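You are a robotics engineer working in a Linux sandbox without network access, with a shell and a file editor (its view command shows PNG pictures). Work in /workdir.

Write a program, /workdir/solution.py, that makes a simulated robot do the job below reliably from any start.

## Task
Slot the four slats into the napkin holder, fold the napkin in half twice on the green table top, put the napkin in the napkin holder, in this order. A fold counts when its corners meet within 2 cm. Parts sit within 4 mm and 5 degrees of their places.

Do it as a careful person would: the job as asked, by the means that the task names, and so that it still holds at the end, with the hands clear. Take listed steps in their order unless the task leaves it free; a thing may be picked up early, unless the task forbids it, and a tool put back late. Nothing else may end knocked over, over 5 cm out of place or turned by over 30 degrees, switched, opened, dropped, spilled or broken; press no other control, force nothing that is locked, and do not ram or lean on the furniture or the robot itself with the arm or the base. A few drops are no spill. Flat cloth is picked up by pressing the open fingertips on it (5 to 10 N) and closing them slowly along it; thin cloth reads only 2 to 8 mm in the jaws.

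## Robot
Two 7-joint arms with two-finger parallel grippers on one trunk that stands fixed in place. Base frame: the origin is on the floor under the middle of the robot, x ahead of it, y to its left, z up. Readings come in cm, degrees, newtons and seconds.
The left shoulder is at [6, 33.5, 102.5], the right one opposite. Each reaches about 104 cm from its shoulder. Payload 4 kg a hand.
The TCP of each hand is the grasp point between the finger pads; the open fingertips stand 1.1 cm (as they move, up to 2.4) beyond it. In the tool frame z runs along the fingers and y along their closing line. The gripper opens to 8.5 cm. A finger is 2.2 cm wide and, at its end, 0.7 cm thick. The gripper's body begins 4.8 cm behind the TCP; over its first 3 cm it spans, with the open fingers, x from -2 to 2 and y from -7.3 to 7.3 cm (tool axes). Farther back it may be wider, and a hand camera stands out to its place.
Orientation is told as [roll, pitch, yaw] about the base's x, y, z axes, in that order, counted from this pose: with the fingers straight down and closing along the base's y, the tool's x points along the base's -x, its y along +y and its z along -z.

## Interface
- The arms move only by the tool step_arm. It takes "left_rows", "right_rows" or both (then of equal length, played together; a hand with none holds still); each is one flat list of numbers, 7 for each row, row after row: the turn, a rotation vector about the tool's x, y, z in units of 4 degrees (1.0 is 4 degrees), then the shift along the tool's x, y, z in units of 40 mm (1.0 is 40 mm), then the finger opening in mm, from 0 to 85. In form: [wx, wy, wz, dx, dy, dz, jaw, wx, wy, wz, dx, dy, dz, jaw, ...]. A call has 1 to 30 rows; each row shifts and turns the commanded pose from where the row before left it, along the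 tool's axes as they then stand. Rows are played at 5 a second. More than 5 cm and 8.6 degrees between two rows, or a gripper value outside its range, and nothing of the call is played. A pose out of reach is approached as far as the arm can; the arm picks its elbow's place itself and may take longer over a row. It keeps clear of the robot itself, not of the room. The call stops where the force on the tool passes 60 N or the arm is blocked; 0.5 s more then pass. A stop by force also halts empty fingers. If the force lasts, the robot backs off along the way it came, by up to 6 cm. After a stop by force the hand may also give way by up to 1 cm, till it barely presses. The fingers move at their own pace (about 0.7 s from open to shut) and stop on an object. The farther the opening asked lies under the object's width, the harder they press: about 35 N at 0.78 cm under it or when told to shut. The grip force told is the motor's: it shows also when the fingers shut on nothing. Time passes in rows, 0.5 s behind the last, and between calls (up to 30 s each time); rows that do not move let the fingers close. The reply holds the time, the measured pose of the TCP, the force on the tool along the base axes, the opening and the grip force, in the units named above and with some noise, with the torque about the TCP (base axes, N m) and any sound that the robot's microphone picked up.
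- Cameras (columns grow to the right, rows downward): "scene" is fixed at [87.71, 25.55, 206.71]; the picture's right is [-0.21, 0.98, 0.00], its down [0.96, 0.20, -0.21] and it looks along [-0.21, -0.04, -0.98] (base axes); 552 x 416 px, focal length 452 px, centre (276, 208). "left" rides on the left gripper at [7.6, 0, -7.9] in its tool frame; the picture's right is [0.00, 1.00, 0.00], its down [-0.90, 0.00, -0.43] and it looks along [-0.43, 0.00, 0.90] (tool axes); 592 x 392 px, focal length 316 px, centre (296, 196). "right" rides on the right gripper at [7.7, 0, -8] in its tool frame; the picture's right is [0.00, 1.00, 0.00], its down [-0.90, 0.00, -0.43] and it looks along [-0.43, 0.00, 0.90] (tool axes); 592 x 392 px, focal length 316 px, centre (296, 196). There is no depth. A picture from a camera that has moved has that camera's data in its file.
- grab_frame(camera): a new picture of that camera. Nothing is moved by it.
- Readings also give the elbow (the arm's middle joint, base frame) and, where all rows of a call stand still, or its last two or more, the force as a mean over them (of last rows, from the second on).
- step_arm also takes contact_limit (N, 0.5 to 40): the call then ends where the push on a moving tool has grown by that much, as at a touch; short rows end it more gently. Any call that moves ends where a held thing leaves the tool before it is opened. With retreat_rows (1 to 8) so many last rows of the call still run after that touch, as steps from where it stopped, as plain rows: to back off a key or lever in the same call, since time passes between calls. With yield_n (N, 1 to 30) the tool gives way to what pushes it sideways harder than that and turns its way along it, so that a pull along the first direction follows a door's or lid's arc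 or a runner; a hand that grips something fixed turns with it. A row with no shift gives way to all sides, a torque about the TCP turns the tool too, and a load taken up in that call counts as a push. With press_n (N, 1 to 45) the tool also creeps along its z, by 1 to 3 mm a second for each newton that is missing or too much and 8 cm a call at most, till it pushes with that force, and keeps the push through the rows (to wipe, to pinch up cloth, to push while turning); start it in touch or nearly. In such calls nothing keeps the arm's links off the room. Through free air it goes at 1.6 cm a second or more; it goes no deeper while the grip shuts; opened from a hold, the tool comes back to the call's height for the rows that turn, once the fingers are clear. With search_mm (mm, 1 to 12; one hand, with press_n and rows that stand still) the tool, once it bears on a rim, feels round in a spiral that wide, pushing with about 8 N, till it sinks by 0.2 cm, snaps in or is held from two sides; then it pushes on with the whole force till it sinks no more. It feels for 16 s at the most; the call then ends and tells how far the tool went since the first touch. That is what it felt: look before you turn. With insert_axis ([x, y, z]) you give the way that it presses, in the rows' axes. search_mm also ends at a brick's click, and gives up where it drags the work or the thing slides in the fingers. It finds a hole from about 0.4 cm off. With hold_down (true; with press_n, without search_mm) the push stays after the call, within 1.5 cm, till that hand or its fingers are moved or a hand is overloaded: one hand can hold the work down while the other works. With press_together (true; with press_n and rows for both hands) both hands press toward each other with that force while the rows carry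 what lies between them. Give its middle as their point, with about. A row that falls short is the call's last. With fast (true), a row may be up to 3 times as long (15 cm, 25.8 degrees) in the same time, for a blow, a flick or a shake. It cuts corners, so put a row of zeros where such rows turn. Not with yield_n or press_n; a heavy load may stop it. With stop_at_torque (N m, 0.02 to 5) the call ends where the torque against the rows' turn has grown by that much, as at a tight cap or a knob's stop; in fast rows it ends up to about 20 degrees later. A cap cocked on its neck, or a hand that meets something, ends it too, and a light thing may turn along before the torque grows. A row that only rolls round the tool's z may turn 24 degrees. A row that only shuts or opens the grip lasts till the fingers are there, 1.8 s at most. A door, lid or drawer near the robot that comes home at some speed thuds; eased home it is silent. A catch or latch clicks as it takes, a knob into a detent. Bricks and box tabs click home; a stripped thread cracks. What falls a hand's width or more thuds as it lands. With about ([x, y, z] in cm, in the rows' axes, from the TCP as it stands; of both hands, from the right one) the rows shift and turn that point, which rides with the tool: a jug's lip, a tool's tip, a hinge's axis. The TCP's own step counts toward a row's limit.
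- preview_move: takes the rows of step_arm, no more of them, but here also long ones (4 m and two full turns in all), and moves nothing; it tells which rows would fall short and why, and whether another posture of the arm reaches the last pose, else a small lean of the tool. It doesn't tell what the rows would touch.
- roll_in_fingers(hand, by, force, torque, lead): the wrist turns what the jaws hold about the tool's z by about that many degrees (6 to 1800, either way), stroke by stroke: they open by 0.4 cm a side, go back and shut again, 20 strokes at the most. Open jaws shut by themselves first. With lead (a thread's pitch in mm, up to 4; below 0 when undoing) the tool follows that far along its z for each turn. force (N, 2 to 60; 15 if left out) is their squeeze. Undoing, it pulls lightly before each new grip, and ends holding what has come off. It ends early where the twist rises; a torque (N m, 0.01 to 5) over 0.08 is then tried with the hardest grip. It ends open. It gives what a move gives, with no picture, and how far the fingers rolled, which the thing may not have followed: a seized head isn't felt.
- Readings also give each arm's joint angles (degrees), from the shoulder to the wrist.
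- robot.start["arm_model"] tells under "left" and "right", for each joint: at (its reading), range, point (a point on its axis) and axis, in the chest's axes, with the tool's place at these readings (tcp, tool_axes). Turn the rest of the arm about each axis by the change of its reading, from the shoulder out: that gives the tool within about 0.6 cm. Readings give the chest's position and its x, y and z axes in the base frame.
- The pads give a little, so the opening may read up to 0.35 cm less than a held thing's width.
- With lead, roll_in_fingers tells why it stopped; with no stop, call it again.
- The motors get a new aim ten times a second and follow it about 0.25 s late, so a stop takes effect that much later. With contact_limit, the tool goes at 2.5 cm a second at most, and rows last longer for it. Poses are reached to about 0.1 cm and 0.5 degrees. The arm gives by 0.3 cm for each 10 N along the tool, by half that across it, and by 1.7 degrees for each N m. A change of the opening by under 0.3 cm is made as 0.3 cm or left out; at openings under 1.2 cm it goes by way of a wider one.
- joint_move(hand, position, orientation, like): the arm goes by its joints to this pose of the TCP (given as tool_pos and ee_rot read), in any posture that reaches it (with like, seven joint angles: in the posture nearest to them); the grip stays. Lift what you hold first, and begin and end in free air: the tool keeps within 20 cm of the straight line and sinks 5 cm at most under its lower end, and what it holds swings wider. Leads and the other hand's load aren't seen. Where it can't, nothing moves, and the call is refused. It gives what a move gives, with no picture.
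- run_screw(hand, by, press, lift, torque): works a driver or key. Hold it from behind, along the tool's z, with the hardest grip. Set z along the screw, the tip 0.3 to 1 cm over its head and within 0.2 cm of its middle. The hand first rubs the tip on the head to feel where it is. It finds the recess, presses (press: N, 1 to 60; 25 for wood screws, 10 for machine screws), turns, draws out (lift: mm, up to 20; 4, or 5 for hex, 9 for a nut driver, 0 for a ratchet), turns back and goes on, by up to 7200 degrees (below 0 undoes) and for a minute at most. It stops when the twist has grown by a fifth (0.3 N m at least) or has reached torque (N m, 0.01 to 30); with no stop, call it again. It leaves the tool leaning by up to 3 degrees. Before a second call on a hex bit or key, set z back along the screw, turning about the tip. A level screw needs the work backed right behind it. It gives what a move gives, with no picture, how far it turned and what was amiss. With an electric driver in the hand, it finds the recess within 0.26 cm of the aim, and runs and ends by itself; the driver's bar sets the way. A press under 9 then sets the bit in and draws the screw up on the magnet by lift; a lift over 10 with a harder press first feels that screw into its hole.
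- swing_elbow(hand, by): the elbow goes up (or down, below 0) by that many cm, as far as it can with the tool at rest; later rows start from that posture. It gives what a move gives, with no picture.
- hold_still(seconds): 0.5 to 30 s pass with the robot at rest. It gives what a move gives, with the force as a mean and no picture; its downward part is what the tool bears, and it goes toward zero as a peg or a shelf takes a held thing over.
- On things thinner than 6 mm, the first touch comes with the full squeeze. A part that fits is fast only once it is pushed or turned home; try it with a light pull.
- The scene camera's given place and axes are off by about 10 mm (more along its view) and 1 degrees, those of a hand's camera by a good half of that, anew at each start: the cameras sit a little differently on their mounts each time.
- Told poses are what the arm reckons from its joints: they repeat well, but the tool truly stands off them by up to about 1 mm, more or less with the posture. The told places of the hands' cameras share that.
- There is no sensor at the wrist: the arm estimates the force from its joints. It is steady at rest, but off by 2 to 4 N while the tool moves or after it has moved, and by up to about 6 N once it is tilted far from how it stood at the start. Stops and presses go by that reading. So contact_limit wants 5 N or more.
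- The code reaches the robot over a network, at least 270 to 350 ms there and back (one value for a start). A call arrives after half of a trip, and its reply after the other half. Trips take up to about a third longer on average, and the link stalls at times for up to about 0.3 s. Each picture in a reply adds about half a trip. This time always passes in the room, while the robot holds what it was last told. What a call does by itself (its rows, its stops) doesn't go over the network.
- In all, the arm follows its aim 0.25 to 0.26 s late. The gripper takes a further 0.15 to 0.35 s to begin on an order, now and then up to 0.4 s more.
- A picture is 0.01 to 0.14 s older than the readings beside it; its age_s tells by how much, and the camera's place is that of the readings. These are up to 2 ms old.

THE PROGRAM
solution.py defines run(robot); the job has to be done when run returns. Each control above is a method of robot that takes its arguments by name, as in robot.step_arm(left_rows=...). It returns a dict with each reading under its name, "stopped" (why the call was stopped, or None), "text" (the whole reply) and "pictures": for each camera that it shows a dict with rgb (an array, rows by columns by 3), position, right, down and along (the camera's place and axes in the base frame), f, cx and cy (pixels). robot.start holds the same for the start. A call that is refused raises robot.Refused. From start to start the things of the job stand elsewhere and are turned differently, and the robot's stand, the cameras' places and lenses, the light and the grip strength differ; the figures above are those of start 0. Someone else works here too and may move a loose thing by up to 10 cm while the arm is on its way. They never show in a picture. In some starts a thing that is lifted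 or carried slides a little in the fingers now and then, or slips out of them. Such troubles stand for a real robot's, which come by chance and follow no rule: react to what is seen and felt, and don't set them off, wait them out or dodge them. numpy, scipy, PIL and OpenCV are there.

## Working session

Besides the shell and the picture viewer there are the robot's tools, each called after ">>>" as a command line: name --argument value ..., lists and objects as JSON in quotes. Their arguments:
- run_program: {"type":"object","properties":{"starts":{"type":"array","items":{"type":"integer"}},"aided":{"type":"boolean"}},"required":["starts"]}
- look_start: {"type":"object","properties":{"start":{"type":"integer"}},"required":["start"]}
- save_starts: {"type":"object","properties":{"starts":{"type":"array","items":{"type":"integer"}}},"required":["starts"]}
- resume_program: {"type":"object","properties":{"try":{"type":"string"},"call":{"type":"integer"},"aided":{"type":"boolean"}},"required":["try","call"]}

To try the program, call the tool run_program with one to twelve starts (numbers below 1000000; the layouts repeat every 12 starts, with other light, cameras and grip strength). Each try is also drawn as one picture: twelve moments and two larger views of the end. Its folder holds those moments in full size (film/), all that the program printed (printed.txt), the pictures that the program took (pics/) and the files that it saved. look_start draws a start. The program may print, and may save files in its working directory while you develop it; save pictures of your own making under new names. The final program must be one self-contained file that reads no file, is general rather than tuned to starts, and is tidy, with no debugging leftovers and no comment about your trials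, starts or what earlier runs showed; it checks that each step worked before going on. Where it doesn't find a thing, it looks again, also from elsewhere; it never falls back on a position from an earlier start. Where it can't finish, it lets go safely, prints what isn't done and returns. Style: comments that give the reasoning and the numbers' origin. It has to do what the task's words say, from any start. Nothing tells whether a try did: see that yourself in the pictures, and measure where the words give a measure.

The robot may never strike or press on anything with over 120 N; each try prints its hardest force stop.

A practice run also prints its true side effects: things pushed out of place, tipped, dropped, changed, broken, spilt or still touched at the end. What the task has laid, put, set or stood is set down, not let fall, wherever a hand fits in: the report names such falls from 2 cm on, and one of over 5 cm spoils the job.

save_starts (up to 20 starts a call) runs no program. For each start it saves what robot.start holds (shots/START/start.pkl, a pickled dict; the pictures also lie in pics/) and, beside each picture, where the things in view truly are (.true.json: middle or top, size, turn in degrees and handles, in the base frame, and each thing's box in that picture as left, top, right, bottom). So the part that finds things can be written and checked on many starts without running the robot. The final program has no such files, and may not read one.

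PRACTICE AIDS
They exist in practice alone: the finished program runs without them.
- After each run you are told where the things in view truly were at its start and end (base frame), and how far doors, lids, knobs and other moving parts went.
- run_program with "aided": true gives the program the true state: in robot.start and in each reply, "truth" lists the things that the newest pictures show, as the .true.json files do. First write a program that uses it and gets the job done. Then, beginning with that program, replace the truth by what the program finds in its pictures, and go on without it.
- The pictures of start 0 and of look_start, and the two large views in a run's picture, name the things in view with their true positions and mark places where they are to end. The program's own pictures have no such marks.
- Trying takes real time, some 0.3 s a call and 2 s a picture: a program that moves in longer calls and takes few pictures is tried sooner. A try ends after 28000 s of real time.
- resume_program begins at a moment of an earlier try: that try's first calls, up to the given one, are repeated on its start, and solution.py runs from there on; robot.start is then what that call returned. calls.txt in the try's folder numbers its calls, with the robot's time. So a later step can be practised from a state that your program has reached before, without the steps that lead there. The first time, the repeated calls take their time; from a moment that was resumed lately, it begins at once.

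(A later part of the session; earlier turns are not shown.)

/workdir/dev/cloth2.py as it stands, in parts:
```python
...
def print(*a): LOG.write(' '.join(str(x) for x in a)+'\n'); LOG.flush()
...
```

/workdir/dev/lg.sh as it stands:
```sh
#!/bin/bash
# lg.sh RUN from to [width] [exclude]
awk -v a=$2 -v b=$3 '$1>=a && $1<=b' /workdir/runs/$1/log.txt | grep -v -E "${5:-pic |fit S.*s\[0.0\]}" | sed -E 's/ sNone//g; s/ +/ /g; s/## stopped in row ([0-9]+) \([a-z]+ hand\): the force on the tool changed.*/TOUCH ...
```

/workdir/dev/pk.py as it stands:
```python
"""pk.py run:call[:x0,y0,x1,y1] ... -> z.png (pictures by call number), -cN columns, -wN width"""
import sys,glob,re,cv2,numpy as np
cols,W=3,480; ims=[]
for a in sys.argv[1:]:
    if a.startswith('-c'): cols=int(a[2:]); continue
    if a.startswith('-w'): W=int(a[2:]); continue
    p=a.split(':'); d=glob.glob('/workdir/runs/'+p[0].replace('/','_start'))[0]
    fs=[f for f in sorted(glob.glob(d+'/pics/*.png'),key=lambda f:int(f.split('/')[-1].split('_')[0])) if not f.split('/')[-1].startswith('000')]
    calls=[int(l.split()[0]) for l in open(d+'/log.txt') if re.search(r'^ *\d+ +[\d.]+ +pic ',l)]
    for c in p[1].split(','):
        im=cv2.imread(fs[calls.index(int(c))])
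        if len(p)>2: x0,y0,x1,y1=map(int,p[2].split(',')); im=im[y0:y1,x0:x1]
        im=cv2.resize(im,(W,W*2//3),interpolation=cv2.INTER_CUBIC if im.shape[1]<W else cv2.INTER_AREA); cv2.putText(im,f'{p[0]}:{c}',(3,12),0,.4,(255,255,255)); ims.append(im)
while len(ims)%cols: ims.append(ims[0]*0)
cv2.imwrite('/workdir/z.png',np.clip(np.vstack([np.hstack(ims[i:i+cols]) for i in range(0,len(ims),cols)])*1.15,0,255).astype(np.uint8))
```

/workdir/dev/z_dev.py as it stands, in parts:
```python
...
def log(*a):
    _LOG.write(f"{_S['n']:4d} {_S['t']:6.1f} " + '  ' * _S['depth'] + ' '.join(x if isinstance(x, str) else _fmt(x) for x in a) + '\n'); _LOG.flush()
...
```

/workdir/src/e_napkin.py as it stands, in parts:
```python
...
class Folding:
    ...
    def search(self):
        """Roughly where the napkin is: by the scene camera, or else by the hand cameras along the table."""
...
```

```bash
cd /workdir; grep -E ' pic (left|right)' runs/029_start24/log.txt | awk '$1>60 && $1<72 || $1>178 && $1<190 {printf $1" "}'; python dev/pk.py -c3 -w520 029/24:$(grep -E ' pic (left|right)' runs/029_start24/log.txt | awk '$1>60 && $1<72 || $1>179 && $1<190 {printf $1","}' | sed 's/,$//')
```

```text
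64 68 71 181 185 188 
```

View /workdir/z.png

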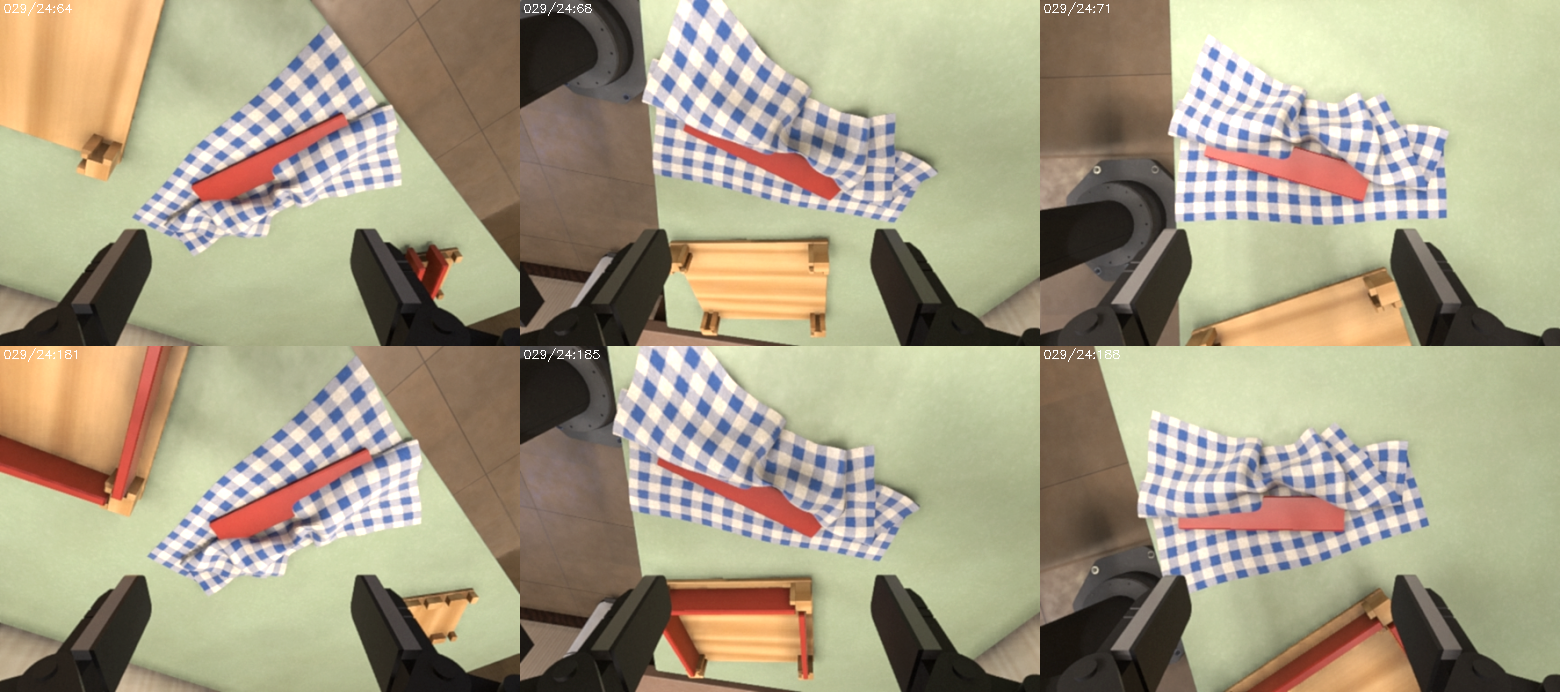

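```bash
cd /workdir; python - <<'E'
import glob,re,json,numpy as np
for d in sorted(glob.glob('runs/0[12]*')):
    try: L=open(d+'/log.txt').read().split('\n')
    except: continue
    H=[(int(l.split()[0]),np.array(json.loads(re.search(r'H(\[.*?\])',l)[1])),re.search(r' y(-?[\d.]+)',l)[1]) for l in L if 'fit H' in l]
    for a,b in zip(H,H[1:]):
        if np.linalg.norm(a[1]-b[1])>1.5: print(d,'holder',a,b); break
    inseat=False; out=[]
    for l in L:
        if '> seat' in l: inseat=True
        if inseat and 'fit S' in l:
            dd=json.loads(re.search(r' d (\[.*\])',l)[1]); p=float(re.search(r' p(-?[\d.]+)',l)[1]); inseat=False
            out.append((dd[0],dd[2],p))
    if out and d[5:8]=='029': print(d[-2:],' '.join('(%.2f,%.2f,%.1f)'%o for o in out))
E
dev/lg.sh 029_start31 104 113 210 | tail -12;  dev/lg.sh 029_start31 55 110 130 'pic |fit | mv |loose_spots|inspect|carry|close_on|@@|> find|> handle' | head
```

```text
24 (0.00,0.00,0.0) (-0.05,0.10,0.2) (-0.05,0.00,0.4) (-0.05,0.05,0.1)
25 (-0.06,0.08,0.4) (-0.05,0.00,0.1) (-0.07,0.11,0.1) (0.13,0.10,0.3)
26 (0.02,0.02,0.2) (0.01,0.06,-0.0) (0.02,-0.04,-0.3)
27 (0.00,0.05,-0.4) (0.01,0.06,0.0) (0.02,-0.02,0.1) (-0.16,0.03,0.2)
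28 (-0.04,0.02,-0.0) (-0.05,0.04,-0.2) (-0.04,-0.04,0.0) (-0.01,0.11,0.1)
29 (0.05,-0.03,0.0) (0.02,0.02,-0.1) (0.04,-0.00,0.2) (0.09,0.03,0.1)
30 (0.02,0.07,0.5) (-0.04,0.17,0.0) (0.01,0.08,0.4) (-0.07,-0.01,-0.2)
31 (0.00,0.00,0.0) (0.14,0.08,-0.2) (-0.23,-0.09,-0.4) (0.05,0.09,0.2) (-0.04,-0.02,0.0)
32 (0.05,-0.03,0.3) (0.04,-0.11,-0.1) (0.01,-0.08,0.2) (0.19,-0.03,0.0)
33 (0.13,-0.06,-0.0) (0.03,0.03,-0.1) (0.18,0.01,0.2) (-0.13,0.00,-0.2)
34 (-0.03,0.04,0.3) (0.02,0.02,0.2) (-0.04,-0.02,0.3) (0.08,0.09,-0.0)
35 (0.03,-0.08,-0.2) (0.01,-0.01,0.5) (0.02,-0.02,0.1)
 108 247.0 < close_on G[0.21, 0.0, 2.03][0.0, 30.3, 0.0]
 109 248.7 mv 4 l[66.76,53.95,85.01][-97,-4,-30] F[1.0,1.1,-1.6] w0.86 j[-32,107,125]
 109 248.7 < take G[0.21, 0.0, 2.03][0.0, 30.3, 0.0]
 109 248.7 > seat left G[0.21, 0.0, 2.03][0.0, 30.3, 0.0] 2 1
 109 248.7 > carry left G[0.21, 0.0, 2.03][0.0, 30.3, 0.0] S[64.24, -9.05, 82.97] y-104.0 p0.0 r0.0
 110 253.5 mv 19 l[64.25,-9.25,84.88][-104,-7,-29] F[0.1,0.1,-1.8] w0.94 j[-37,72,92]
 112 254.8 fit S[64.33, -8.76, 82.72] y-104.1 p-0.4 r-0.3 s[0.55] d [-0.23, 0.02, -0.09]
 112 254.8 fit H[74.38, -11.59, 74.97] y-14.05 s[0.16] d [-0.0, -0.01, 0.0]
 112 254.8 !! Mishap the holder is no longer where it was [run:837, next_slat:864, handle:933, seat:1028]
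 112 254.8 > let_go
 113 256.5 mv 1 l[64.13,-9.24,85.92][-104,-7,-29] F[1.4,0.7,-1.1] w0.86 j[-36,73,92]
 113 256.5 > set_down left
 56 133.3 > let_go
 72 172.0 < find_slats [S[72.12, 19.26, 75.87] y136.1 p0.1 r-180.0 s[0.62, 1.0, 1.0]]
 72 172.0 > take left G[0.2, 0.0, 2.0][0.0, 30.0, 0.0] S[72.12, 19.26, 75.87] y-43.9 p-0.1 r-0.0 2.00
 79 187.8 < take G[0.24, -0.0, 2.01][0.0, 30.1, 0.0]
 79 187.8 > seat left G[0.24, -0.0, 2.01][0.0, 30.1, 0.0] 1 -1
 87 203.7 < handle left
 101 228.9 < find_slats [S[70.17, 53.76, 76.51] y82.9 p0.7 r-0.0 s[0.9, 0.5, 0.98], S[73.62, 53.33, 76.27] y82.8 p-0.1 r-0.0 s[0.7
 101 228.9 > take left G[0.2, 0.0, 2.0][0.0, 30.0, 0.0] S[66.74, 54.19, 76.39] y-97.0 p-0.4 r0.0 2.00
 109 248.7 < take G[0.21, 0.0, 2.03][0.0, 30.3, 0.0]
 109 248.7 > seat left G[0.21, 0.0, 2.03][0.0, 30.3, 0.0] 2 1
```

```bash
cd /workdir; ls; ls dev src; wc -l src/*; cat src/a_head.py
```

```text
dev
m_hand.png
m_scene.png
pics
runs
shots
solution.py
src
start0
z.png
z2.png
dev:
base0.py
base1.py
build.sh
c3.py
c4.py
cl.py
cloth1.py
cloth2.py
cs.py
dbg.py
drop.py
dry.py
e10.py
e11.py
e12.py
e13.py
e14.py
e15.py
e16.py
e9.py
e_old.py
e_old2.py
ev.sh
f2.py
fd.py
fo.py
hem.py
kin.py
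lg.sh
lib.py
m1.py
mm.py
mock.py
mont.py
pk.py
reach.py
sh.py
sum.sh
sum2.py
t1.py
tc.py
tr.py
v1.py
var.py
z_dev.py

src:
a_head.py
b_vision.py
c_bench.py
d_slats.py
e_napkin.py
y_run.py
  202 src/a_head.py
  411 src/b_vision.py
  162 src/c_bench.py
  368 src/d_slats.py
  383 src/e_napkin.py
   19 src/y_run.py
 1545 total
"""Slot four slats into the napkin holder, fold the napkin twice, lay it in the holder."""
import itertools
import math
import re

import cv2
import numpy as np
from scipy.spatial.transform import Rotation

HANDS = ("left", "right")
OTHER = {"left": "right", "right": "left"}
SIDE = {"left": 1, "right": -1}
UP = np.array([0.0, 0.0, 1.0])


class Mishap(Exception):
    """A step did not work; the program looks again and goes on from what it sees."""


class GiveUp(Exception):
    """The job cannot be finished."""


# ---------------------------------------------------------------- geometry

def unit(azimuth):
    a = math.radians(azimuth)
    return np.array([math.cos(a), math.sin(a), 0.0])


def azimuth_of(v):
    return math.degrees(math.atan2(v[1], v[0]))


def wrap(angle, period=360.0):
    return (angle + period / 2) % period - period / 2


def apart(a, b):
    """Distance seen from above."""
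    return np.linalg.norm((np.asarray(a) - b)[..., :2], axis=-1)


def turn_by(rotvec):
    return cv2.Rodrigues(np.radians(np.array(rotvec, float)))[0]


def turn_z(angle):
    return turn_by([0.0, 0.0, angle])


def join_axes(heading, lean_x=0.0, lean_y=0.0):
    """Tool axes with x towards the heading and the fingers leaning from straight down towards (lean_x, lean_y)."""
    return turn_by([lean_y, -lean_x, 0.0]) @ turn_z(heading) @ np.diag([1.0, -1.0, -1.0])


def split_axes(axes):
    """The inverse of join_axes."""
    d = axes[:, 2]
    lean = d[:2] / max(np.hypot(*d[:2]), 1e-9) * math.degrees(math.acos(np.clip(-d[2], -1, 1)))
    return np.r_[azimuth_of((turn_by([lean[1], -lean[0], 0]).T @ axes)[:, 0]), lean]


def tip_reach(opening):
    """How far the fingertips stand beyond the TCP: they swing on 5.75 cm links, from 1.1 (open) to 2.4 (shut)."""
    return math.sqrt(5.75 ** 2 - (opening / 2 - 0.55) ** 2) - 3.3


def gripper_points(opening):
    """Points on the outside of fingers, body and camera, in the tool's frame, for judging clearance."""
    y, tip = opening / 2, tip_reach(opening)
    profile = [(1.1, y, tip), (1.1, y + 0.75, tip), (1.1, y + 0.75, tip - 1.2), (1.1, y + 1.35, tip - 1.9),
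               (1.35, y + 1.35, tip - 3.3), (1.35, y + 3.1, tip - 4.7), (2.0, 7.0, -6.0), (3.8, 4.0, -7.8)]
    rim = np.vstack([np.linspace(a, b, 4) for a, b in zip(profile, profile[1:])])
    camera = np.mgrid[6:9.1:1.5, -4.5:4.6:1.5, -6.5:-6].reshape(3, -1).T
    return np.vstack([rim * [x, side, 1] for x in (-1, 0, 1) for side in (-1, 1)] + [camera])


# ---------------------------------------------------------------- arms

class Arms:
    """Turns tool poses (place, axes[, opening in cm]) into rows, and tells which poses are in reach."""
    UPPER_ARM, FOREARM, HAND = 42.08, 31.43, 30.95  # lengths between the joints of the arm model

    def __init__(self, robot):
        self.robot = robot
        self.reading = robot.start
        chest = np.array(robot.start["chest position"], float)
        self.shoulder = {h: chest + [6.0, SIDE[h] * 33.5, 0.0] for h in HANDS}
        self.jaw = {h: float(np.clip(robot.start[h + "_width"], 0, 8.5)) for h in HANDS}

    def call(self, control, **arguments):
        try:
            self.reading = getattr(self.robot, control)(**arguments)
        except self.robot.Refused as reason:
            raise Mishap(f"the robot refused a move: {reason}") from None

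    def pose(self, hand):
        turn = Rotation.from_euler("xyz", self.reading[hand + "_ee_rot"], degrees=True).as_matrix()
        return np.array(self.reading[hand + "_tool_pos"], float), turn @ np.diag([-1.0, 1.0, -1.0])

    def width(self, hand):
        return self.reading[hand + "_width"]

    def holds(self, hand):
        """Whether the shut fingers have something rigid between them."""
        return self.jaw[hand] == 0 and self.width(hand) > 0.45

    def posture(self, hand, place, axes):
        """Shoulder-to-wrist distance, the three wrist angles and the arm's azimuth, with the elbow up."""
        d = axes[:, 2]
        span = place - self.HAND * d - self.shoulder[hand]
        stretch = np.linalg.norm(span)
        cosine = (stretch ** 2 + self.FOREARM ** 2 - self.UPPER_ARM ** 2) / (2 * stretch * self.FOREARM)
        slope = math.asin(span[2] / stretch) - math.acos(max(-1.0, min(1.0, cosine)))
        azimuth = azimuth_of(span)
        forearm = unit(azimuth) * math.cos(slope) + UP * math.sin(slope)
        under = unit(azimuth) * math.sin(slope) - UP * math.cos(slope)
        bend = math.degrees(math.acos(max(-1.0, min(1.0, forearm @ d))))
        twist = math.degrees(math.atan2(unit(azimuth + 90) @ d, under @ d))
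        roll = math.degrees(math.atan2(forearm @ axes[:, 1], forearm @ axes[:, 0]))
        return stretch, bend, twist, roll, azimuth

    def margin(self, hand, place, axes, *_):
        """Room left to the nearest limit, roughly in cm; a nearly straight wrist counts as one, as it is singular."""
        stretch, bend, twist, roll, _ = self.posture(hand, place, axes)
        return min(73.4 - stretch, stretch - 26, (116 - bend) / 3, (bend - 18) / 3, (135 - abs(twist)) / 8,
                   (170 - abs(roll)) / 5)

    def angles(self, hand, place, axes):
        """Heading and lean, the heading unwound so that the last joint stays within its range on the way."""
        angles = split_axes(axes)
        *_, roll, azimuth = self.posture(hand, place, axes)
        angles[0] = azimuth + roll + wrap(angles[0] - azimuth - roll)
        return angles

    def between(self, hand, start, goal, share):
        a, b = self.angles(hand, *start[:2]), self.angles(hand, *goal[:2])
        return start[0] + (goal[0] - start[0]) * share, join_axes(*(a + (b - a) * share))

    def rows(self, ways, step):
        """Rows of at most `step` cm and 8 degrees that take the hands through their poses together."""
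        state = {h: (*self.pose(h), self.jaw[h]) for h in ways}
        rows = {h: [] for h in ways}
        for k in range(max(map(len, ways.values()))):
            goals = {h: (*way[min(k, len(way) - 1)], state[h][2])[:3] for h, way in ways.items()}
            count = 1
            for h, goal in goals.items():
                change = self.angles(h, *goal[:2]) - self.angles(h, *state[h][:2])
                count = max(count, math.ceil(np.linalg.norm(goal[0] - state[h][0]) / step - 0.02),
                            math.ceil((abs(change[0]) + np.hypot(*change[1:])) / 8 - 0.02))
            for h, goal in goals.items():
                poses = [self.between(h, state[h], goal, i / count) for i in range(count + 1)]
                for (place, axes), (next_place, next_axes) in zip(poses, poses[1:]):
                    turn = Rotation.from_matrix(axes.T @ next_axes).as_rotvec(degrees=True)
                    rows[h].append([*turn / 4, *(next_place - place) @ axes / 4, goal[2] * 10])
            state = goals
        return rows

    def play(self, rows, **options):
        """Returns whether all rows were played to their end."""
        first = 0
        while first < len(next(iter(rows.values()))):
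            part = {h: r[first:first + 30] for h, r in rows.items()}
            flat = {h + "_rows": [float(x) for row in r for x in row] for h, r in part.items()}
            self.call("step_arm", **flat, **options)
            self.jaw.update({h: r[-1][6] / 10 for h, r in part.items()})
            lost = re.search(r"row (\d+).*left the tool", self.reading["text"])
            if lost and all(r[int(lost[1]) - 1][6] > 0 for r in part.values()):
                first += int(lost[1])  # open fingers that only rested on the cloth have lost nothing
                continue
            if lost:
                self.settle(1.0)  # the fingers are still closing on nothing
            if self.reading["stopped"] or "out of reach" in self.reading["text"]:
                return False
            first += 30
        return True

    def follow(self, ways, step=4.0, **options):
        if min(self.margin(h, *pose) for h, way in ways.items() for pose in way) < -2:
            raise Mishap("a pose lies out of reach")
        return self.play(self.rows(ways, step), **options)

    def move(self, hand, *way, step=4.0, **options):
        return self.follow({hand: way}, step, **options)

    def grip(self, hands, *openings, **options):
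        return self.play({h: [[0.0] * 6 + [w * 10] for w in openings] for h in hands}, **options)

    def settle(self, seconds=0.5):
        self.call("hold_still", seconds=seconds)

    def reset_posture(self, hand):
        """Rows let the elbow drift, and can even take the wrist through its straight position. In free air, this puts
        the arm back into the posture that `margin` reckons with."""
        _, bend, _, roll, azimuth = self.posture(hand, *self.pose(hand))
        joints = self.reading[hand + "_joint angles"]
        if joints[5] < 0:
            self.call("joint_move", hand=hand, position=self.reading[hand + "_tool_pos"],
                      orientation=self.reading[hand + "_ee_rot"], like=[-azimuth, 25.0, 0.0, 90.0, 0.0, bend, -roll])
        elif abs(joints[4]) > 20:
            self.call("swing_elbow", hand=hand, by=15)
```

```bash
cd /workdir; cat src/b_vision.py
```

```text
# ---------------------------------------------------------------- pictures

# The hand cameras' told place and axes (right, down, along) in the tool's frame.
CAMERA_PLACE = np.array([7.65, 0.0, -7.94])
CAMERA_AXES = np.array([[0, -0.9026, -0.4306], [1, 0, 0], [0, -0.4306, 0.9026]])
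CUBE = np.array(list(itertools.product((-1.0, 1.0), repeat=3)))


def grow(mask, by):
    """Widens a mask by so many cells, or narrows it if `by` is negative."""
    disc = cv2.getStructuringElement(cv2.MORPH_ELLIPSE, (2 * abs(by) + 1,) * 2)
    return (cv2.dilate if by > 0 else cv2.erode)(mask.astype(np.uint8), disc) > 0


def patches(mask, least):
    """The connected patches of at least so many cells, the largest first."""
    count, labels, stats, _ = cv2.connectedComponentsWithStats(mask.astype(np.uint8), connectivity=4)
    return [labels == i for i in sorted(range(1, count), key=lambda i: -stats[i, 4]) if stats[i, 4] >= least]


def rectangle(points):
    """Middle, sides and turn (within 45 degrees) of the smallest rectangle round the points, seen from above."""
    middle, sides, turn = cv2.minAreaRect(points[:, :2].astype(np.float32))
    if round((turn - wrap(turn, 90)) / 90) % 2:
        sides = sides[::-1]
    return np.r_[middle, points[0, 2]], np.array(sides), wrap(turn, 90)


class Camera:
    """What has been learnt of one camera: how it truly sits on its mount, and how it renders the table's green."""

    def __init__(self, off_cm, off_degrees):
        self.fix = np.zeros(6)
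        self.spread = np.repeat([off_cm, off_degrees], 3)
        self.green = None


class View:
    """One picture, with its pixels sorted by colour."""

    def __init__(self, camera, picture):
        self.camera = camera
        self.told = (np.array(picture["position"], float),
                     np.array([picture["right"], picture["down"], picture["along"]], float).T)
        self.f, self.centre = picture["f"], np.array([picture["cx"], picture["cy"]]) - 0.5
        self.rgb = np.asarray(picture["rgb"], np.float32)
        self.size = np.array(self.rgb.shape[1::-1])
        # log(R/G) and log(G/B), counted from those of the table, are free of shading and of the camera's cast.
        smooth = cv2.GaussianBlur(self.rgb, (0, 0), 0.7) + 4
        tint, bright = np.log(smooth[..., :2] / smooth[..., 1:]), smooth.max(2)
        if camera.green is None:
            lit = tint[(bright > 60) & (tint[..., 1] > 0.08)]
            greenness = lit[:, 1] - 3 * lit[:, 0]
            camera.green = np.median(lit[greenness > np.percentile(greenness, 90)], axis=0)
            for _ in range(3):
                camera.green = np.median(lit[np.linalg.norm(lit - camera.green, axis=1) < 0.07], axis=0)
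        # The limits lie midway between the table (0, 0), wood (0.35, 0.15), slats (0.8, -0.1) and blue (-0.2, -0.6).
        a, b = np.moveaxis(tint - camera.green, 2, 0)
        self.red = (a - 0.45 * b > 0.45) & (bright > 25)
        pale = (bright > 232) & (a + b > 0.1) & (b > -0.01)  # wood so bright that its red is clipped
        self.wood = (pale | (a > 0.16) & (b > 0.7 * a - 0.24)) & ~self.red & (bright > 45)
        self.green = (np.abs(a) < 0.11) & (b > -0.09 + 0.7 * np.maximum(a, 0)) & ~pale & (bright > 35)
        self.blue = (b < -0.38) & (a < 0.05) & (bright > 35)
        self.dark = (bright < 62) & ~self.red & ~self.green
        # The napkin's white has the tint of the robot's grey, but even in shadow it is 0.6 times as bright as the table.
        table = np.median(bright[self.green]) if self.green.any() else 255
        self.lit = bright > 0.6 * table
        self.cloth = (b < -0.11) & (a < 0.2) & self.lit | self.blue & (b < -0.45)

    def pose(self, fix=None):
        fix = self.camera.fix if fix is None else fix
        place, axes = self.told
        return place + axes @ fix[:3], axes @ turn_by(fix[3:])

    def tool(self):
        """The pose of the tool that carried the camera."""
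        axes = self.told[1] @ CAMERA_AXES.T
        return self.told[0] - axes @ CAMERA_PLACE, axes

    def project(self, points, fix=None):
        place, axes = self.pose(fix)
        local = (points - place) @ axes
        return self.centre + self.f * local[..., :2] / np.maximum(local[..., 2:], 0.5)

    def on_level(self, pixels, z):
        """Where the rays of these pixels meet the height z."""
        place, axes = self.pose()
        pixels = np.asarray(pixels, float)
        rays = np.concatenate([(pixels - self.centre) / self.f, np.ones(pixels.shape[:-1] + (1,))], -1) @ axes.T
        return place + rays * (z - place[2]) / np.minimum(rays[..., 2:], -0.05)

    def at(self, mask, pixels, outside=False):
        cell = np.rint(pixels).astype(int)
        inside = ((cell >= 0) & (cell < self.size)).all(-1)
        cell = np.clip(cell, 0, self.size - 1)
        return np.where(inside, mask[cell[..., 1], cell[..., 0]], outside)

    def shows(self, mask, points, outside=False):
        return self.at(mask, self.project(points), outside)

    def cover(self, things):
        """The pixels that these things take up."""
        mask = np.zeros(self.rgb.shape[:2], np.uint8)
        for thing in things:
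            for middle, half in thing.boxes:
                corners = np.clip(self.project(thing.world(middle + CUBE * half)), -4000, 4000)
                cv2.fillConvexPoly(mask, cv2.convexHull(np.rint(corners * 8).astype(np.int32)), 1, shift=3)
        return mask > 0

    def table_top(self):
        """The pixels of the table and of what lies on it: the hull of the large green patches."""
        green = patches(grow(self.green, -2), 1200)
        mask = np.zeros(self.rgb.shape[:2], np.uint8)
        if green:
            cv2.fillConvexPoly(mask, cv2.convexHull(np.argwhere(np.any(green, axis=0))[:, ::-1].astype(np.int32)), 1)
        return mask > 0


class Thing:
    """A rigid thing made of boxes, each a (middle, half sizes) in the thing's own frame."""
    boxes = ()

    def __init__(self, place, axes, boxes=None):
        self.place, self.axes = np.array(place, float), axes
        self.boxes = self.boxes if boxes is None else np.array(boxes, float)
        self.support = None  # set by fit: for each view, the share of the outline found where it should be

    def world(self, points):
        return self.place + np.asarray(points) @ self.axes.T

    def local(self, points):
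        return (points - self.place) @ self.axes

    def moved(self, change):
        return type(self)(self.world(change[:3]), self.axes @ turn_by(change[3:6]), self.boxes)

    def distance(self, points):
        excess = np.abs(self.local(points)[..., None, :] - self.boxes[:, 0]) - self.boxes[:, 1]
        return (np.linalg.norm(np.maximum(excess, 0), axis=-1) + np.minimum(excess.max(-1), 0)).min(-1)

    def edges(self, eye):
        """(start, end, outward) of each edge between a face that the eye sees and one that it doesn't."""
        for middle, half in self.boxes:
            facing = np.array([eye - middle < -half, eye - middle > half])
            for (k, i, j), si, sj in itertools.product(((0, 1, 2), (1, 2, 0), (2, 0, 1)), (0, 1), (0, 1)):
                if facing[si, i] != facing[sj, j]:
                    out = np.zeros(3)
                    out[[i, j]] = 2 * si - 1, 2 * sj - 1
                    along = np.eye(3)[k] * (half[k] - 0.2)  # corners are blurred
                    yield middle + out * half - along, middle + out * half + along, out

    def outline(self, view):
        """Points of the silhouette, their pixels and the outward normals there."""
        rows = []
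        for start, end, out in self.edges(self.local(view.pose()[0])):
            length = np.linalg.norm(end - start)
            points = np.linspace(start, end, max(4, int(length / 0.4)))
            rows.append([points, points + 0.05 * (end - start) / length, points + 0.05 * out])
        points = np.concatenate(rows, axis=1)
        pixels, along, outward = view.project(self.world(points))
        normals = (along - pixels)[:, ::-1] * [1, -1]
        normals /= np.linalg.norm(normals, axis=1, keepdims=True) + 1e-9
        normals *= np.sign(((outward - pixels) * normals).sum(1))[:, None]
        keep = ((pixels > 5) & (pixels < view.size - 6)).all(1)
        if len(self.boxes) > 1:
            keep &= ~view.at(view.cover([self]), pixels + 2.5 * normals)
        return points[0, keep], pixels[keep], normals[keep]


class Slat(Thing):
    """Axes: along its length, through its faces, across its width. Sizes as measured in calibrated pictures."""
    boxes = np.array([([0, 0, 0], [9.65, 0.45, 2.0])])
    body = np.mgrid[-9.4:9.5:0.94, -0.25:0.3:0.5, -1.8:1.9:0.9].reshape(3, -1).T
    weight, shading = 0.2, 1

    @staticmethod
    def colours(view):
        return view.red, ~view.red & ~view.dark

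    def flipped(self, along, across):
        """The same slat with its axes named the other way round (signs of 1 or -1)."""
        return Slat(self.place, self.axes * [along, along * across, across])

    def lowest(self):
        return self.world(CUBE * self.boxes[0, 1])[:, 2].min()


class Holder(Thing):
    """Its origin is the middle of the base's top. Sizes as measured in calibrated pictures: a base of 24 x 24 x 1 cm,
    and posts 3.2 cm high, each a core with two outer cheeks and an inner pillar, between which the slots lie."""
    POST = 3.2
    SLOT_LINE, SLOT_END = 10.45, 9.75
    boxes = np.array([([0, 0, -0.5], [12, 12, 0.5])] + [
        ([sx * x, sy * y, 1.6], [a, b, 1.6]) for sx, sy in CUBE[::2, :2]
        for x, y, a, b in ((10.78, 10.78, 1.03, 1.03), (11.46, 9.4, 0.35, 0.35), (9.4, 11.46, 0.35, 0.35),
                           (9.45, 9.45, 0.4, 0.4))])
    weight, shading = 0.05, 1

    @staticmethod
    def colours(view):
        return view.wood | view.red, ~view.wood & ~view.red & ~view.dark

    def slot(self, k):
        """A slat seated in side k."""
        return Slat(self.world(unit(90 * k) * self.SLOT_LINE + 2.0 * UP), self.axes @ turn_z(90 * k + 90))

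    def filled(self, sides):
        """The holder with slats in these sides."""
        slats = [(self.local(self.slot(k).place), np.abs(turn_z(90 * k + 90) @ Slat.boxes[0, 1])) for k in sides]
        return Holder(self.place, self.axes, [*Holder.boxes, *slats])


class OpenFingers(Thing):
    """The straight edges of the two pads at full opening, in the tool's frame, short of their rounded corners.
    They move with the camera, so the arm's own errors don't enter and they weigh much more than the holder."""
    weight, shading = 2.0, 0

    @staticmethod
    def colours(view):
        return ~view.green & ~view.wood & ~view.red, view.green

    def edges(self, eye):
        for side in (1, -1):
            yield from np.array([([-1.02, 4.25, -1.2], [-1.02, 4.25, 0.4], [-1, -1, 0]),
                                 ([-0.55, 4.25, 0.91], [0.55, 4.25, 0.91], [0, -1, 1]),
                                 ([1.1, 4.94, 0.1], [1.1, 4.94, 0.55], [1, 1, 0]),
                                 ([1.0, 4.45, 0.79], [1.0, 4.8, 0.79], [1, 0, 1])]) * [1, side, 1]


class Rim(Thing):
    """The table's edge that faces the robot: x runs into the table, y along the edge."""
    weight, shading = 0.05, 0

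    @staticmethod
    def colours(view):
        return view.green, view.wood

    def edges(self, eye):
        yield np.array([[0, -40.0, 0], [0, 40, 0], [-1, 0, 0]])


def find_edges(view, thing, reach, hidden):
    """Looks along each normal of the outline, up to `reach` pixels, for the change from the thing's colour to the
    background's. Returns the points that have one, their normals, where it lies, and how many points were in view."""
    points, pixels, normals = thing.outline(view)
    if hidden is not None:
        clear = ~view.at(hidden, pixels - 3 * normals) & ~view.at(hidden, pixels + 3 * normals)
        points, pixels, normals = points[clear], pixels[clear], normals[clear]
    steps = np.arange(-reach - 3, reach + 3.5)
    inside, outside = (view.at(m, pixels[:, None] + steps[:, None] * normals[:, None]) for m in thing.colours(view))
    crossing = inside[:, 1:-5] & inside[:, 2:-4] & outside[:, 5:-1] & outside[:, 6:]
    found = crossing.any(1)
    offset = steps[3:-3][np.where(crossing, np.abs(steps[3:-3]), np.inf).argmin(1)][found]
    pixels, normals = pixels[found], normals[found]
    # To a fraction of a pixel: add up how much of the inner colour the blurred pixels hold. For coloured things only
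    # the hue counts, as their side faces and shadows change the brightness right at the edge.
    for _ in range(3 if found.any() else 0):
        line = pixels[:, None] + (offset[:, None] + np.arange(-3.5, 3.6, 0.5))[..., None] * normals[:, None]
        colour = cv2.remap(view.rgb, line.astype(np.float32), None, cv2.INTER_LINEAR, borderMode=cv2.BORDER_REPLICATE)
        inner, outer = colour[:, :3].mean(1), colour[:, -3:].mean(1)
        grey = (inner + outer) / (np.linalg.norm(inner + outer, axis=1, keepdims=True) + 1e-6)
        axis = inner - outer - thing.shading * grey * ((inner - outer) * grey).sum(1, keepdims=True)
        share = ((colour - outer[:, None]) * axis[:, None]).sum(2) / (((inner - outer) * axis).sum(1)[:, None] + 1e-6)
        offset = offset + np.clip(0.5 * share[:, 3:-3].sum(1) - 2.25, -1.5, 1.5)
    return points[found], normals, (pixels * normals).sum(1) + offset, len(points)


def fit(thing, views, freedom, reaches=(12, 8, 5, 3, 2, 2), cameras=(), known=(), hidden=None):
    """Moves the thing till its silhouette lies on the edges seen (robust least squares). `freedom` is how far off it
    may be, in cm and degrees along and about its own axes. The mounts of `cameras` are fitted along with it, helped
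    by `known`, pairs of a view and a thing whose place is certain."""
    spread = np.concatenate([freedom] + [camera.spread for camera in cameras])
    free = np.flatnonzero(spread)
    x = np.concatenate([np.zeros(6)] + [camera.fix for camera in cameras])
    sights = [(view, None) for view in views] + list(known)

    def misfit(x):
        moved, fixes = thing.moved(x), dict(zip(cameras, x[6:].reshape(-1, 6)))
        return [(view.project((other or moved).world(points), fixes.get(view.camera)) * normals).sum(1) - edge
                for (view, other), (points, normals, edge, _) in zip(sights, matches)]

    for reach in reaches:
        matches = [find_edges(view, other or thing.moved(x), reach, hidden) for view, other in sights]
        trust = np.concatenate([np.full(len(m[0]), (other or thing).weight) for m, (_, other) in zip(matches, sights)])
        for _ in range(2):
            error = np.concatenate(misfit(x))
            slope = np.array([np.concatenate(misfit(x + 0.01 * np.eye(len(x))[i])) - error for i in free]).T / 0.01
            weight = trust / (1 + (error / (0.3 * reach)) ** 2)
            x[free] -= np.linalg.solve(slope.T @ (slope * weight[:, None]) + np.diag(spread[free] ** -2.0),
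                                       slope.T @ (weight * error) + x[free] / spread[free] ** 2)
        for camera, fix in zip(cameras, x[6:].reshape(-1, 6)):
            camera.fix = fix.copy()
    fitted = thing.moved(x)
    fitted.support = np.array([(np.abs(e) < 1.5).sum() / max(m[3], 20) for e, m in zip(misfit(x), matches)])
    return fitted


def find_holder(view, level, level_doubt=0.0, last=None):
    """The holder, as the square of wood on the table, or None. `level` is the height of its base's top, if doubtful
    to be corrected from its size in the picture; its sides keep the numbers that they had in `last`."""
    eye = view.pose()[0]
    span = view.f / (eye[2] - level)  # pixels to a cm
    wood = (view.wood | view.red) & view.table_top()
    for patch in patches(grow(grow(grow(wood, int(0.8 * span)), -int(0.8 * span) - int(2.5 * span)), int(2.5 * span)), 200 * span ** 2):
        middle, sides, turn = rectangle(view.on_level(np.argwhere(patch)[:, ::-1], level))
        if level_doubt:
            middle = eye + (middle - eye) * np.clip(24.3 / sides.mean(), 0.7, 1.4)
        if last:
            turn += 90 * round((azimuth_of(last.axes[:, 0]) - turn) / 90)
        holder = fit(Holder(middle, turn_z(turn), last and last.boxes), [view], [2, 2, level_doubt, 0, 0, 5],
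                     (20, 12, 8, 5, 3, 2, 2))
        if holder.support[0] > 0.5:
            return holder
    return None


def filled_share(slat, views):
    """How much of the slat's body falls on red, or where the fingers or the picture's border hide it."""
    return np.mean([view.shows(view.red | view.dark, slat.world(Slat.body), True) for view in views])


def find_slats(views, spot, level, seated):
    """The loose slats round a spot, however they lie. Space is carved down to what is red in all views; slats are
    the straight bars in it, and the roll of each is that which fits the edges best."""
    cells = spot * [1, 1, 0] + np.mgrid[-17:17:0.4, -17:17:0.4, level + 0.4:level + 10:0.4].reshape(3, -1).T
    for view in views:
        cells = cells[view.shows(view.red | view.dark, cells, True)]
    cells = cells[np.sum([view.shows(view.red, cells) for view in views], axis=0) >= len(views) - 1]
    for slat in seated:
        cells = cells[slat.distance(cells) > 0.8]
    chance, slats = np.random.default_rng(0), []
    for _ in range(7):
        if len(cells) < 200:
            break
        best = 0, None, None
        for a, b in chance.choice(cells, (600, 2)):
            if np.linalg.norm(a - b) > 9:
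                along = (b - a) / np.linalg.norm(b - a)
                where = (cells - a) @ along
                near = ((cells - a) ** 2).sum(1) - where ** 2 < 0.7 ** 2
                count = np.minimum(np.unique(np.floor(where[near]), return_counts=True)[1], 12).sum()
                best = max(best, (count, a, along), key=lambda entry: entry[0])
        if best[0] < 100:
            break
        _, middle, along = best
        for _ in range(4):
            where = (cells - middle) @ along
            bar = ((cells - middle) ** 2).sum(1) - where ** 2 < 2.3 ** 2
            middle = cells[bar].mean(0)
            along = np.linalg.eigh(np.cov(cells[bar].T))[1][:, 2]
        middle = middle + along * np.percentile((cells[bar] - middle) @ along, [1, 99]).mean()
        level_side = unit(azimuth_of(along) + 90)
        upright, tries = np.c_[along, level_side, np.cross(along, level_side)], []
        for roll in np.arange(0, 180, 22.5):
            slat = Slat(middle, upright @ turn_by([roll, 0, 0]))
            slat.place[2] += max(0.0, level - slat.lowest())
            tries.append(fit(slat, views, [1.5, 1, 1, 15, 5, 5], (14, 9, 5, 3, 2)))
        slat = max(tries, key=lambda s: s.support.mean() + filled_share(s, views))
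        # The roll is what the pictures tell least well, and a slat cannot rest a few degrees off its edge or face.
        roll = wrap(math.degrees(math.atan2(*slat.axes[2, 1:])), 90)
        if abs(roll) < 14:
            slat = fit(slat.moved([0, 0, 0, -roll, 0, 0]), views, [1, 1, 1, 0, 2, 2], (5, 3, 2))
        if slat.support.mean() > 0.3 and filled_share(slat, views) > 0.8 and slat.lowest() > level - 0.6 and all(
                (other.distance(slat.world(Slat.body)) < 0).mean() < 0.1 for other in slats + seated):
            slats.append(slat)
            bar = slat.distance(cells) < 1.2
        cells = cells[~bar]
    # In a row of slats, the images of different ones can add up to a ghost above them, which has no red of its own.
    low = [slat for slat in slats if slat.lowest() < level + 1.5]
    return [slat for slat in slats if slat in low or max(
        view.shows(view.red & ~grow(view.cover(low + seated), 2), slat.world(Slat.body)).mean() for view in views) > 0.15]


class Outline:
    """The napkin as it lies, in the rim's frame. Its corners run near left, near right, far right, far left."""

    def __init__(self, points):
        self.middle, self.sides, self.turn = rectangle(points)
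        self.corners = np.array([points[np.argmax(points @ unit(self.turn + a))] for a in (135, -135, -45, 45)])
        self.fullness = cv2.contourArea(points[:, :2].astype(np.float32)) / self.sides.prod()


def cloth_points(view, rim, height=0.0):
    """The border of the napkin's pixels, cast on the table, or None if there are none."""
    span = view.f / (view.pose()[0][2] - rim.place[2])  # pixels to a cm
    blue = grow(grow(view.blue, -1), 1)
    # No part of the check lies more than 2.5 cm from a blue square.
    mask = grow(grow(grow(view.cloth, 1), -3), 2) & (cv2.distanceTransform((~blue).astype(np.uint8), cv2.DIST_L2, 5) < 2.8 * span)
    patch = max(patches(mask, 12 * span ** 2), key=lambda p: (p & blue).sum(), default=None)
    if patch is None:
        return None
    border = max(cv2.findContours(patch.astype(np.uint8), cv2.RETR_EXTERNAL, cv2.CHAIN_APPROX_NONE)[0], key=len)[:, 0]
    return rim.local(view.on_level(border, rim.place[2] + height)) * [1, 1, 0]


def cloth_corner(view, rim, expected, outward):
    """The corner of the cloth on the table that points `outward` (signs along x and y), within 4 cm of where it is
    expected, or None. Close under the hand the cloth is too dim for its tint to tell, so all counts as cloth that is
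    not table, lit wood or the shut fingers."""
    fingers = Thing(*view.tool(), [([0, 0, 0], [1.3, 1.5, 2.5]), ([0, 0, -3.6], [1.5, 4, 2])])
    x, y = np.mgrid[-4:4:0.1, -4:4:0.1]
    cells = expected * [1, 1, 0] + np.dstack([x, y, 0.1 + 0 * x])
    cloth = view.shows(~view.green & ~(view.wood & view.lit) & ~view.cover([fingers]), rim.world(cells))
    found = patches(grow(grow(cloth & (cells[..., 0] > 0.7), -3), 5) & cloth, 150)
    if not found:
        return None
    # Where two layers lie a little apart, the two directions find one corner each.
    cells = cells[found[0]]
    corner = np.mean([cells[np.argmax(cells[:, :2] @ (outward * w))] for w in np.array([(1, 0.45), (0.45, 1)])], axis=0)
    return corner * [1, 1, 0] if np.abs(corner - expected)[:2].max() < 3.6 else None
```

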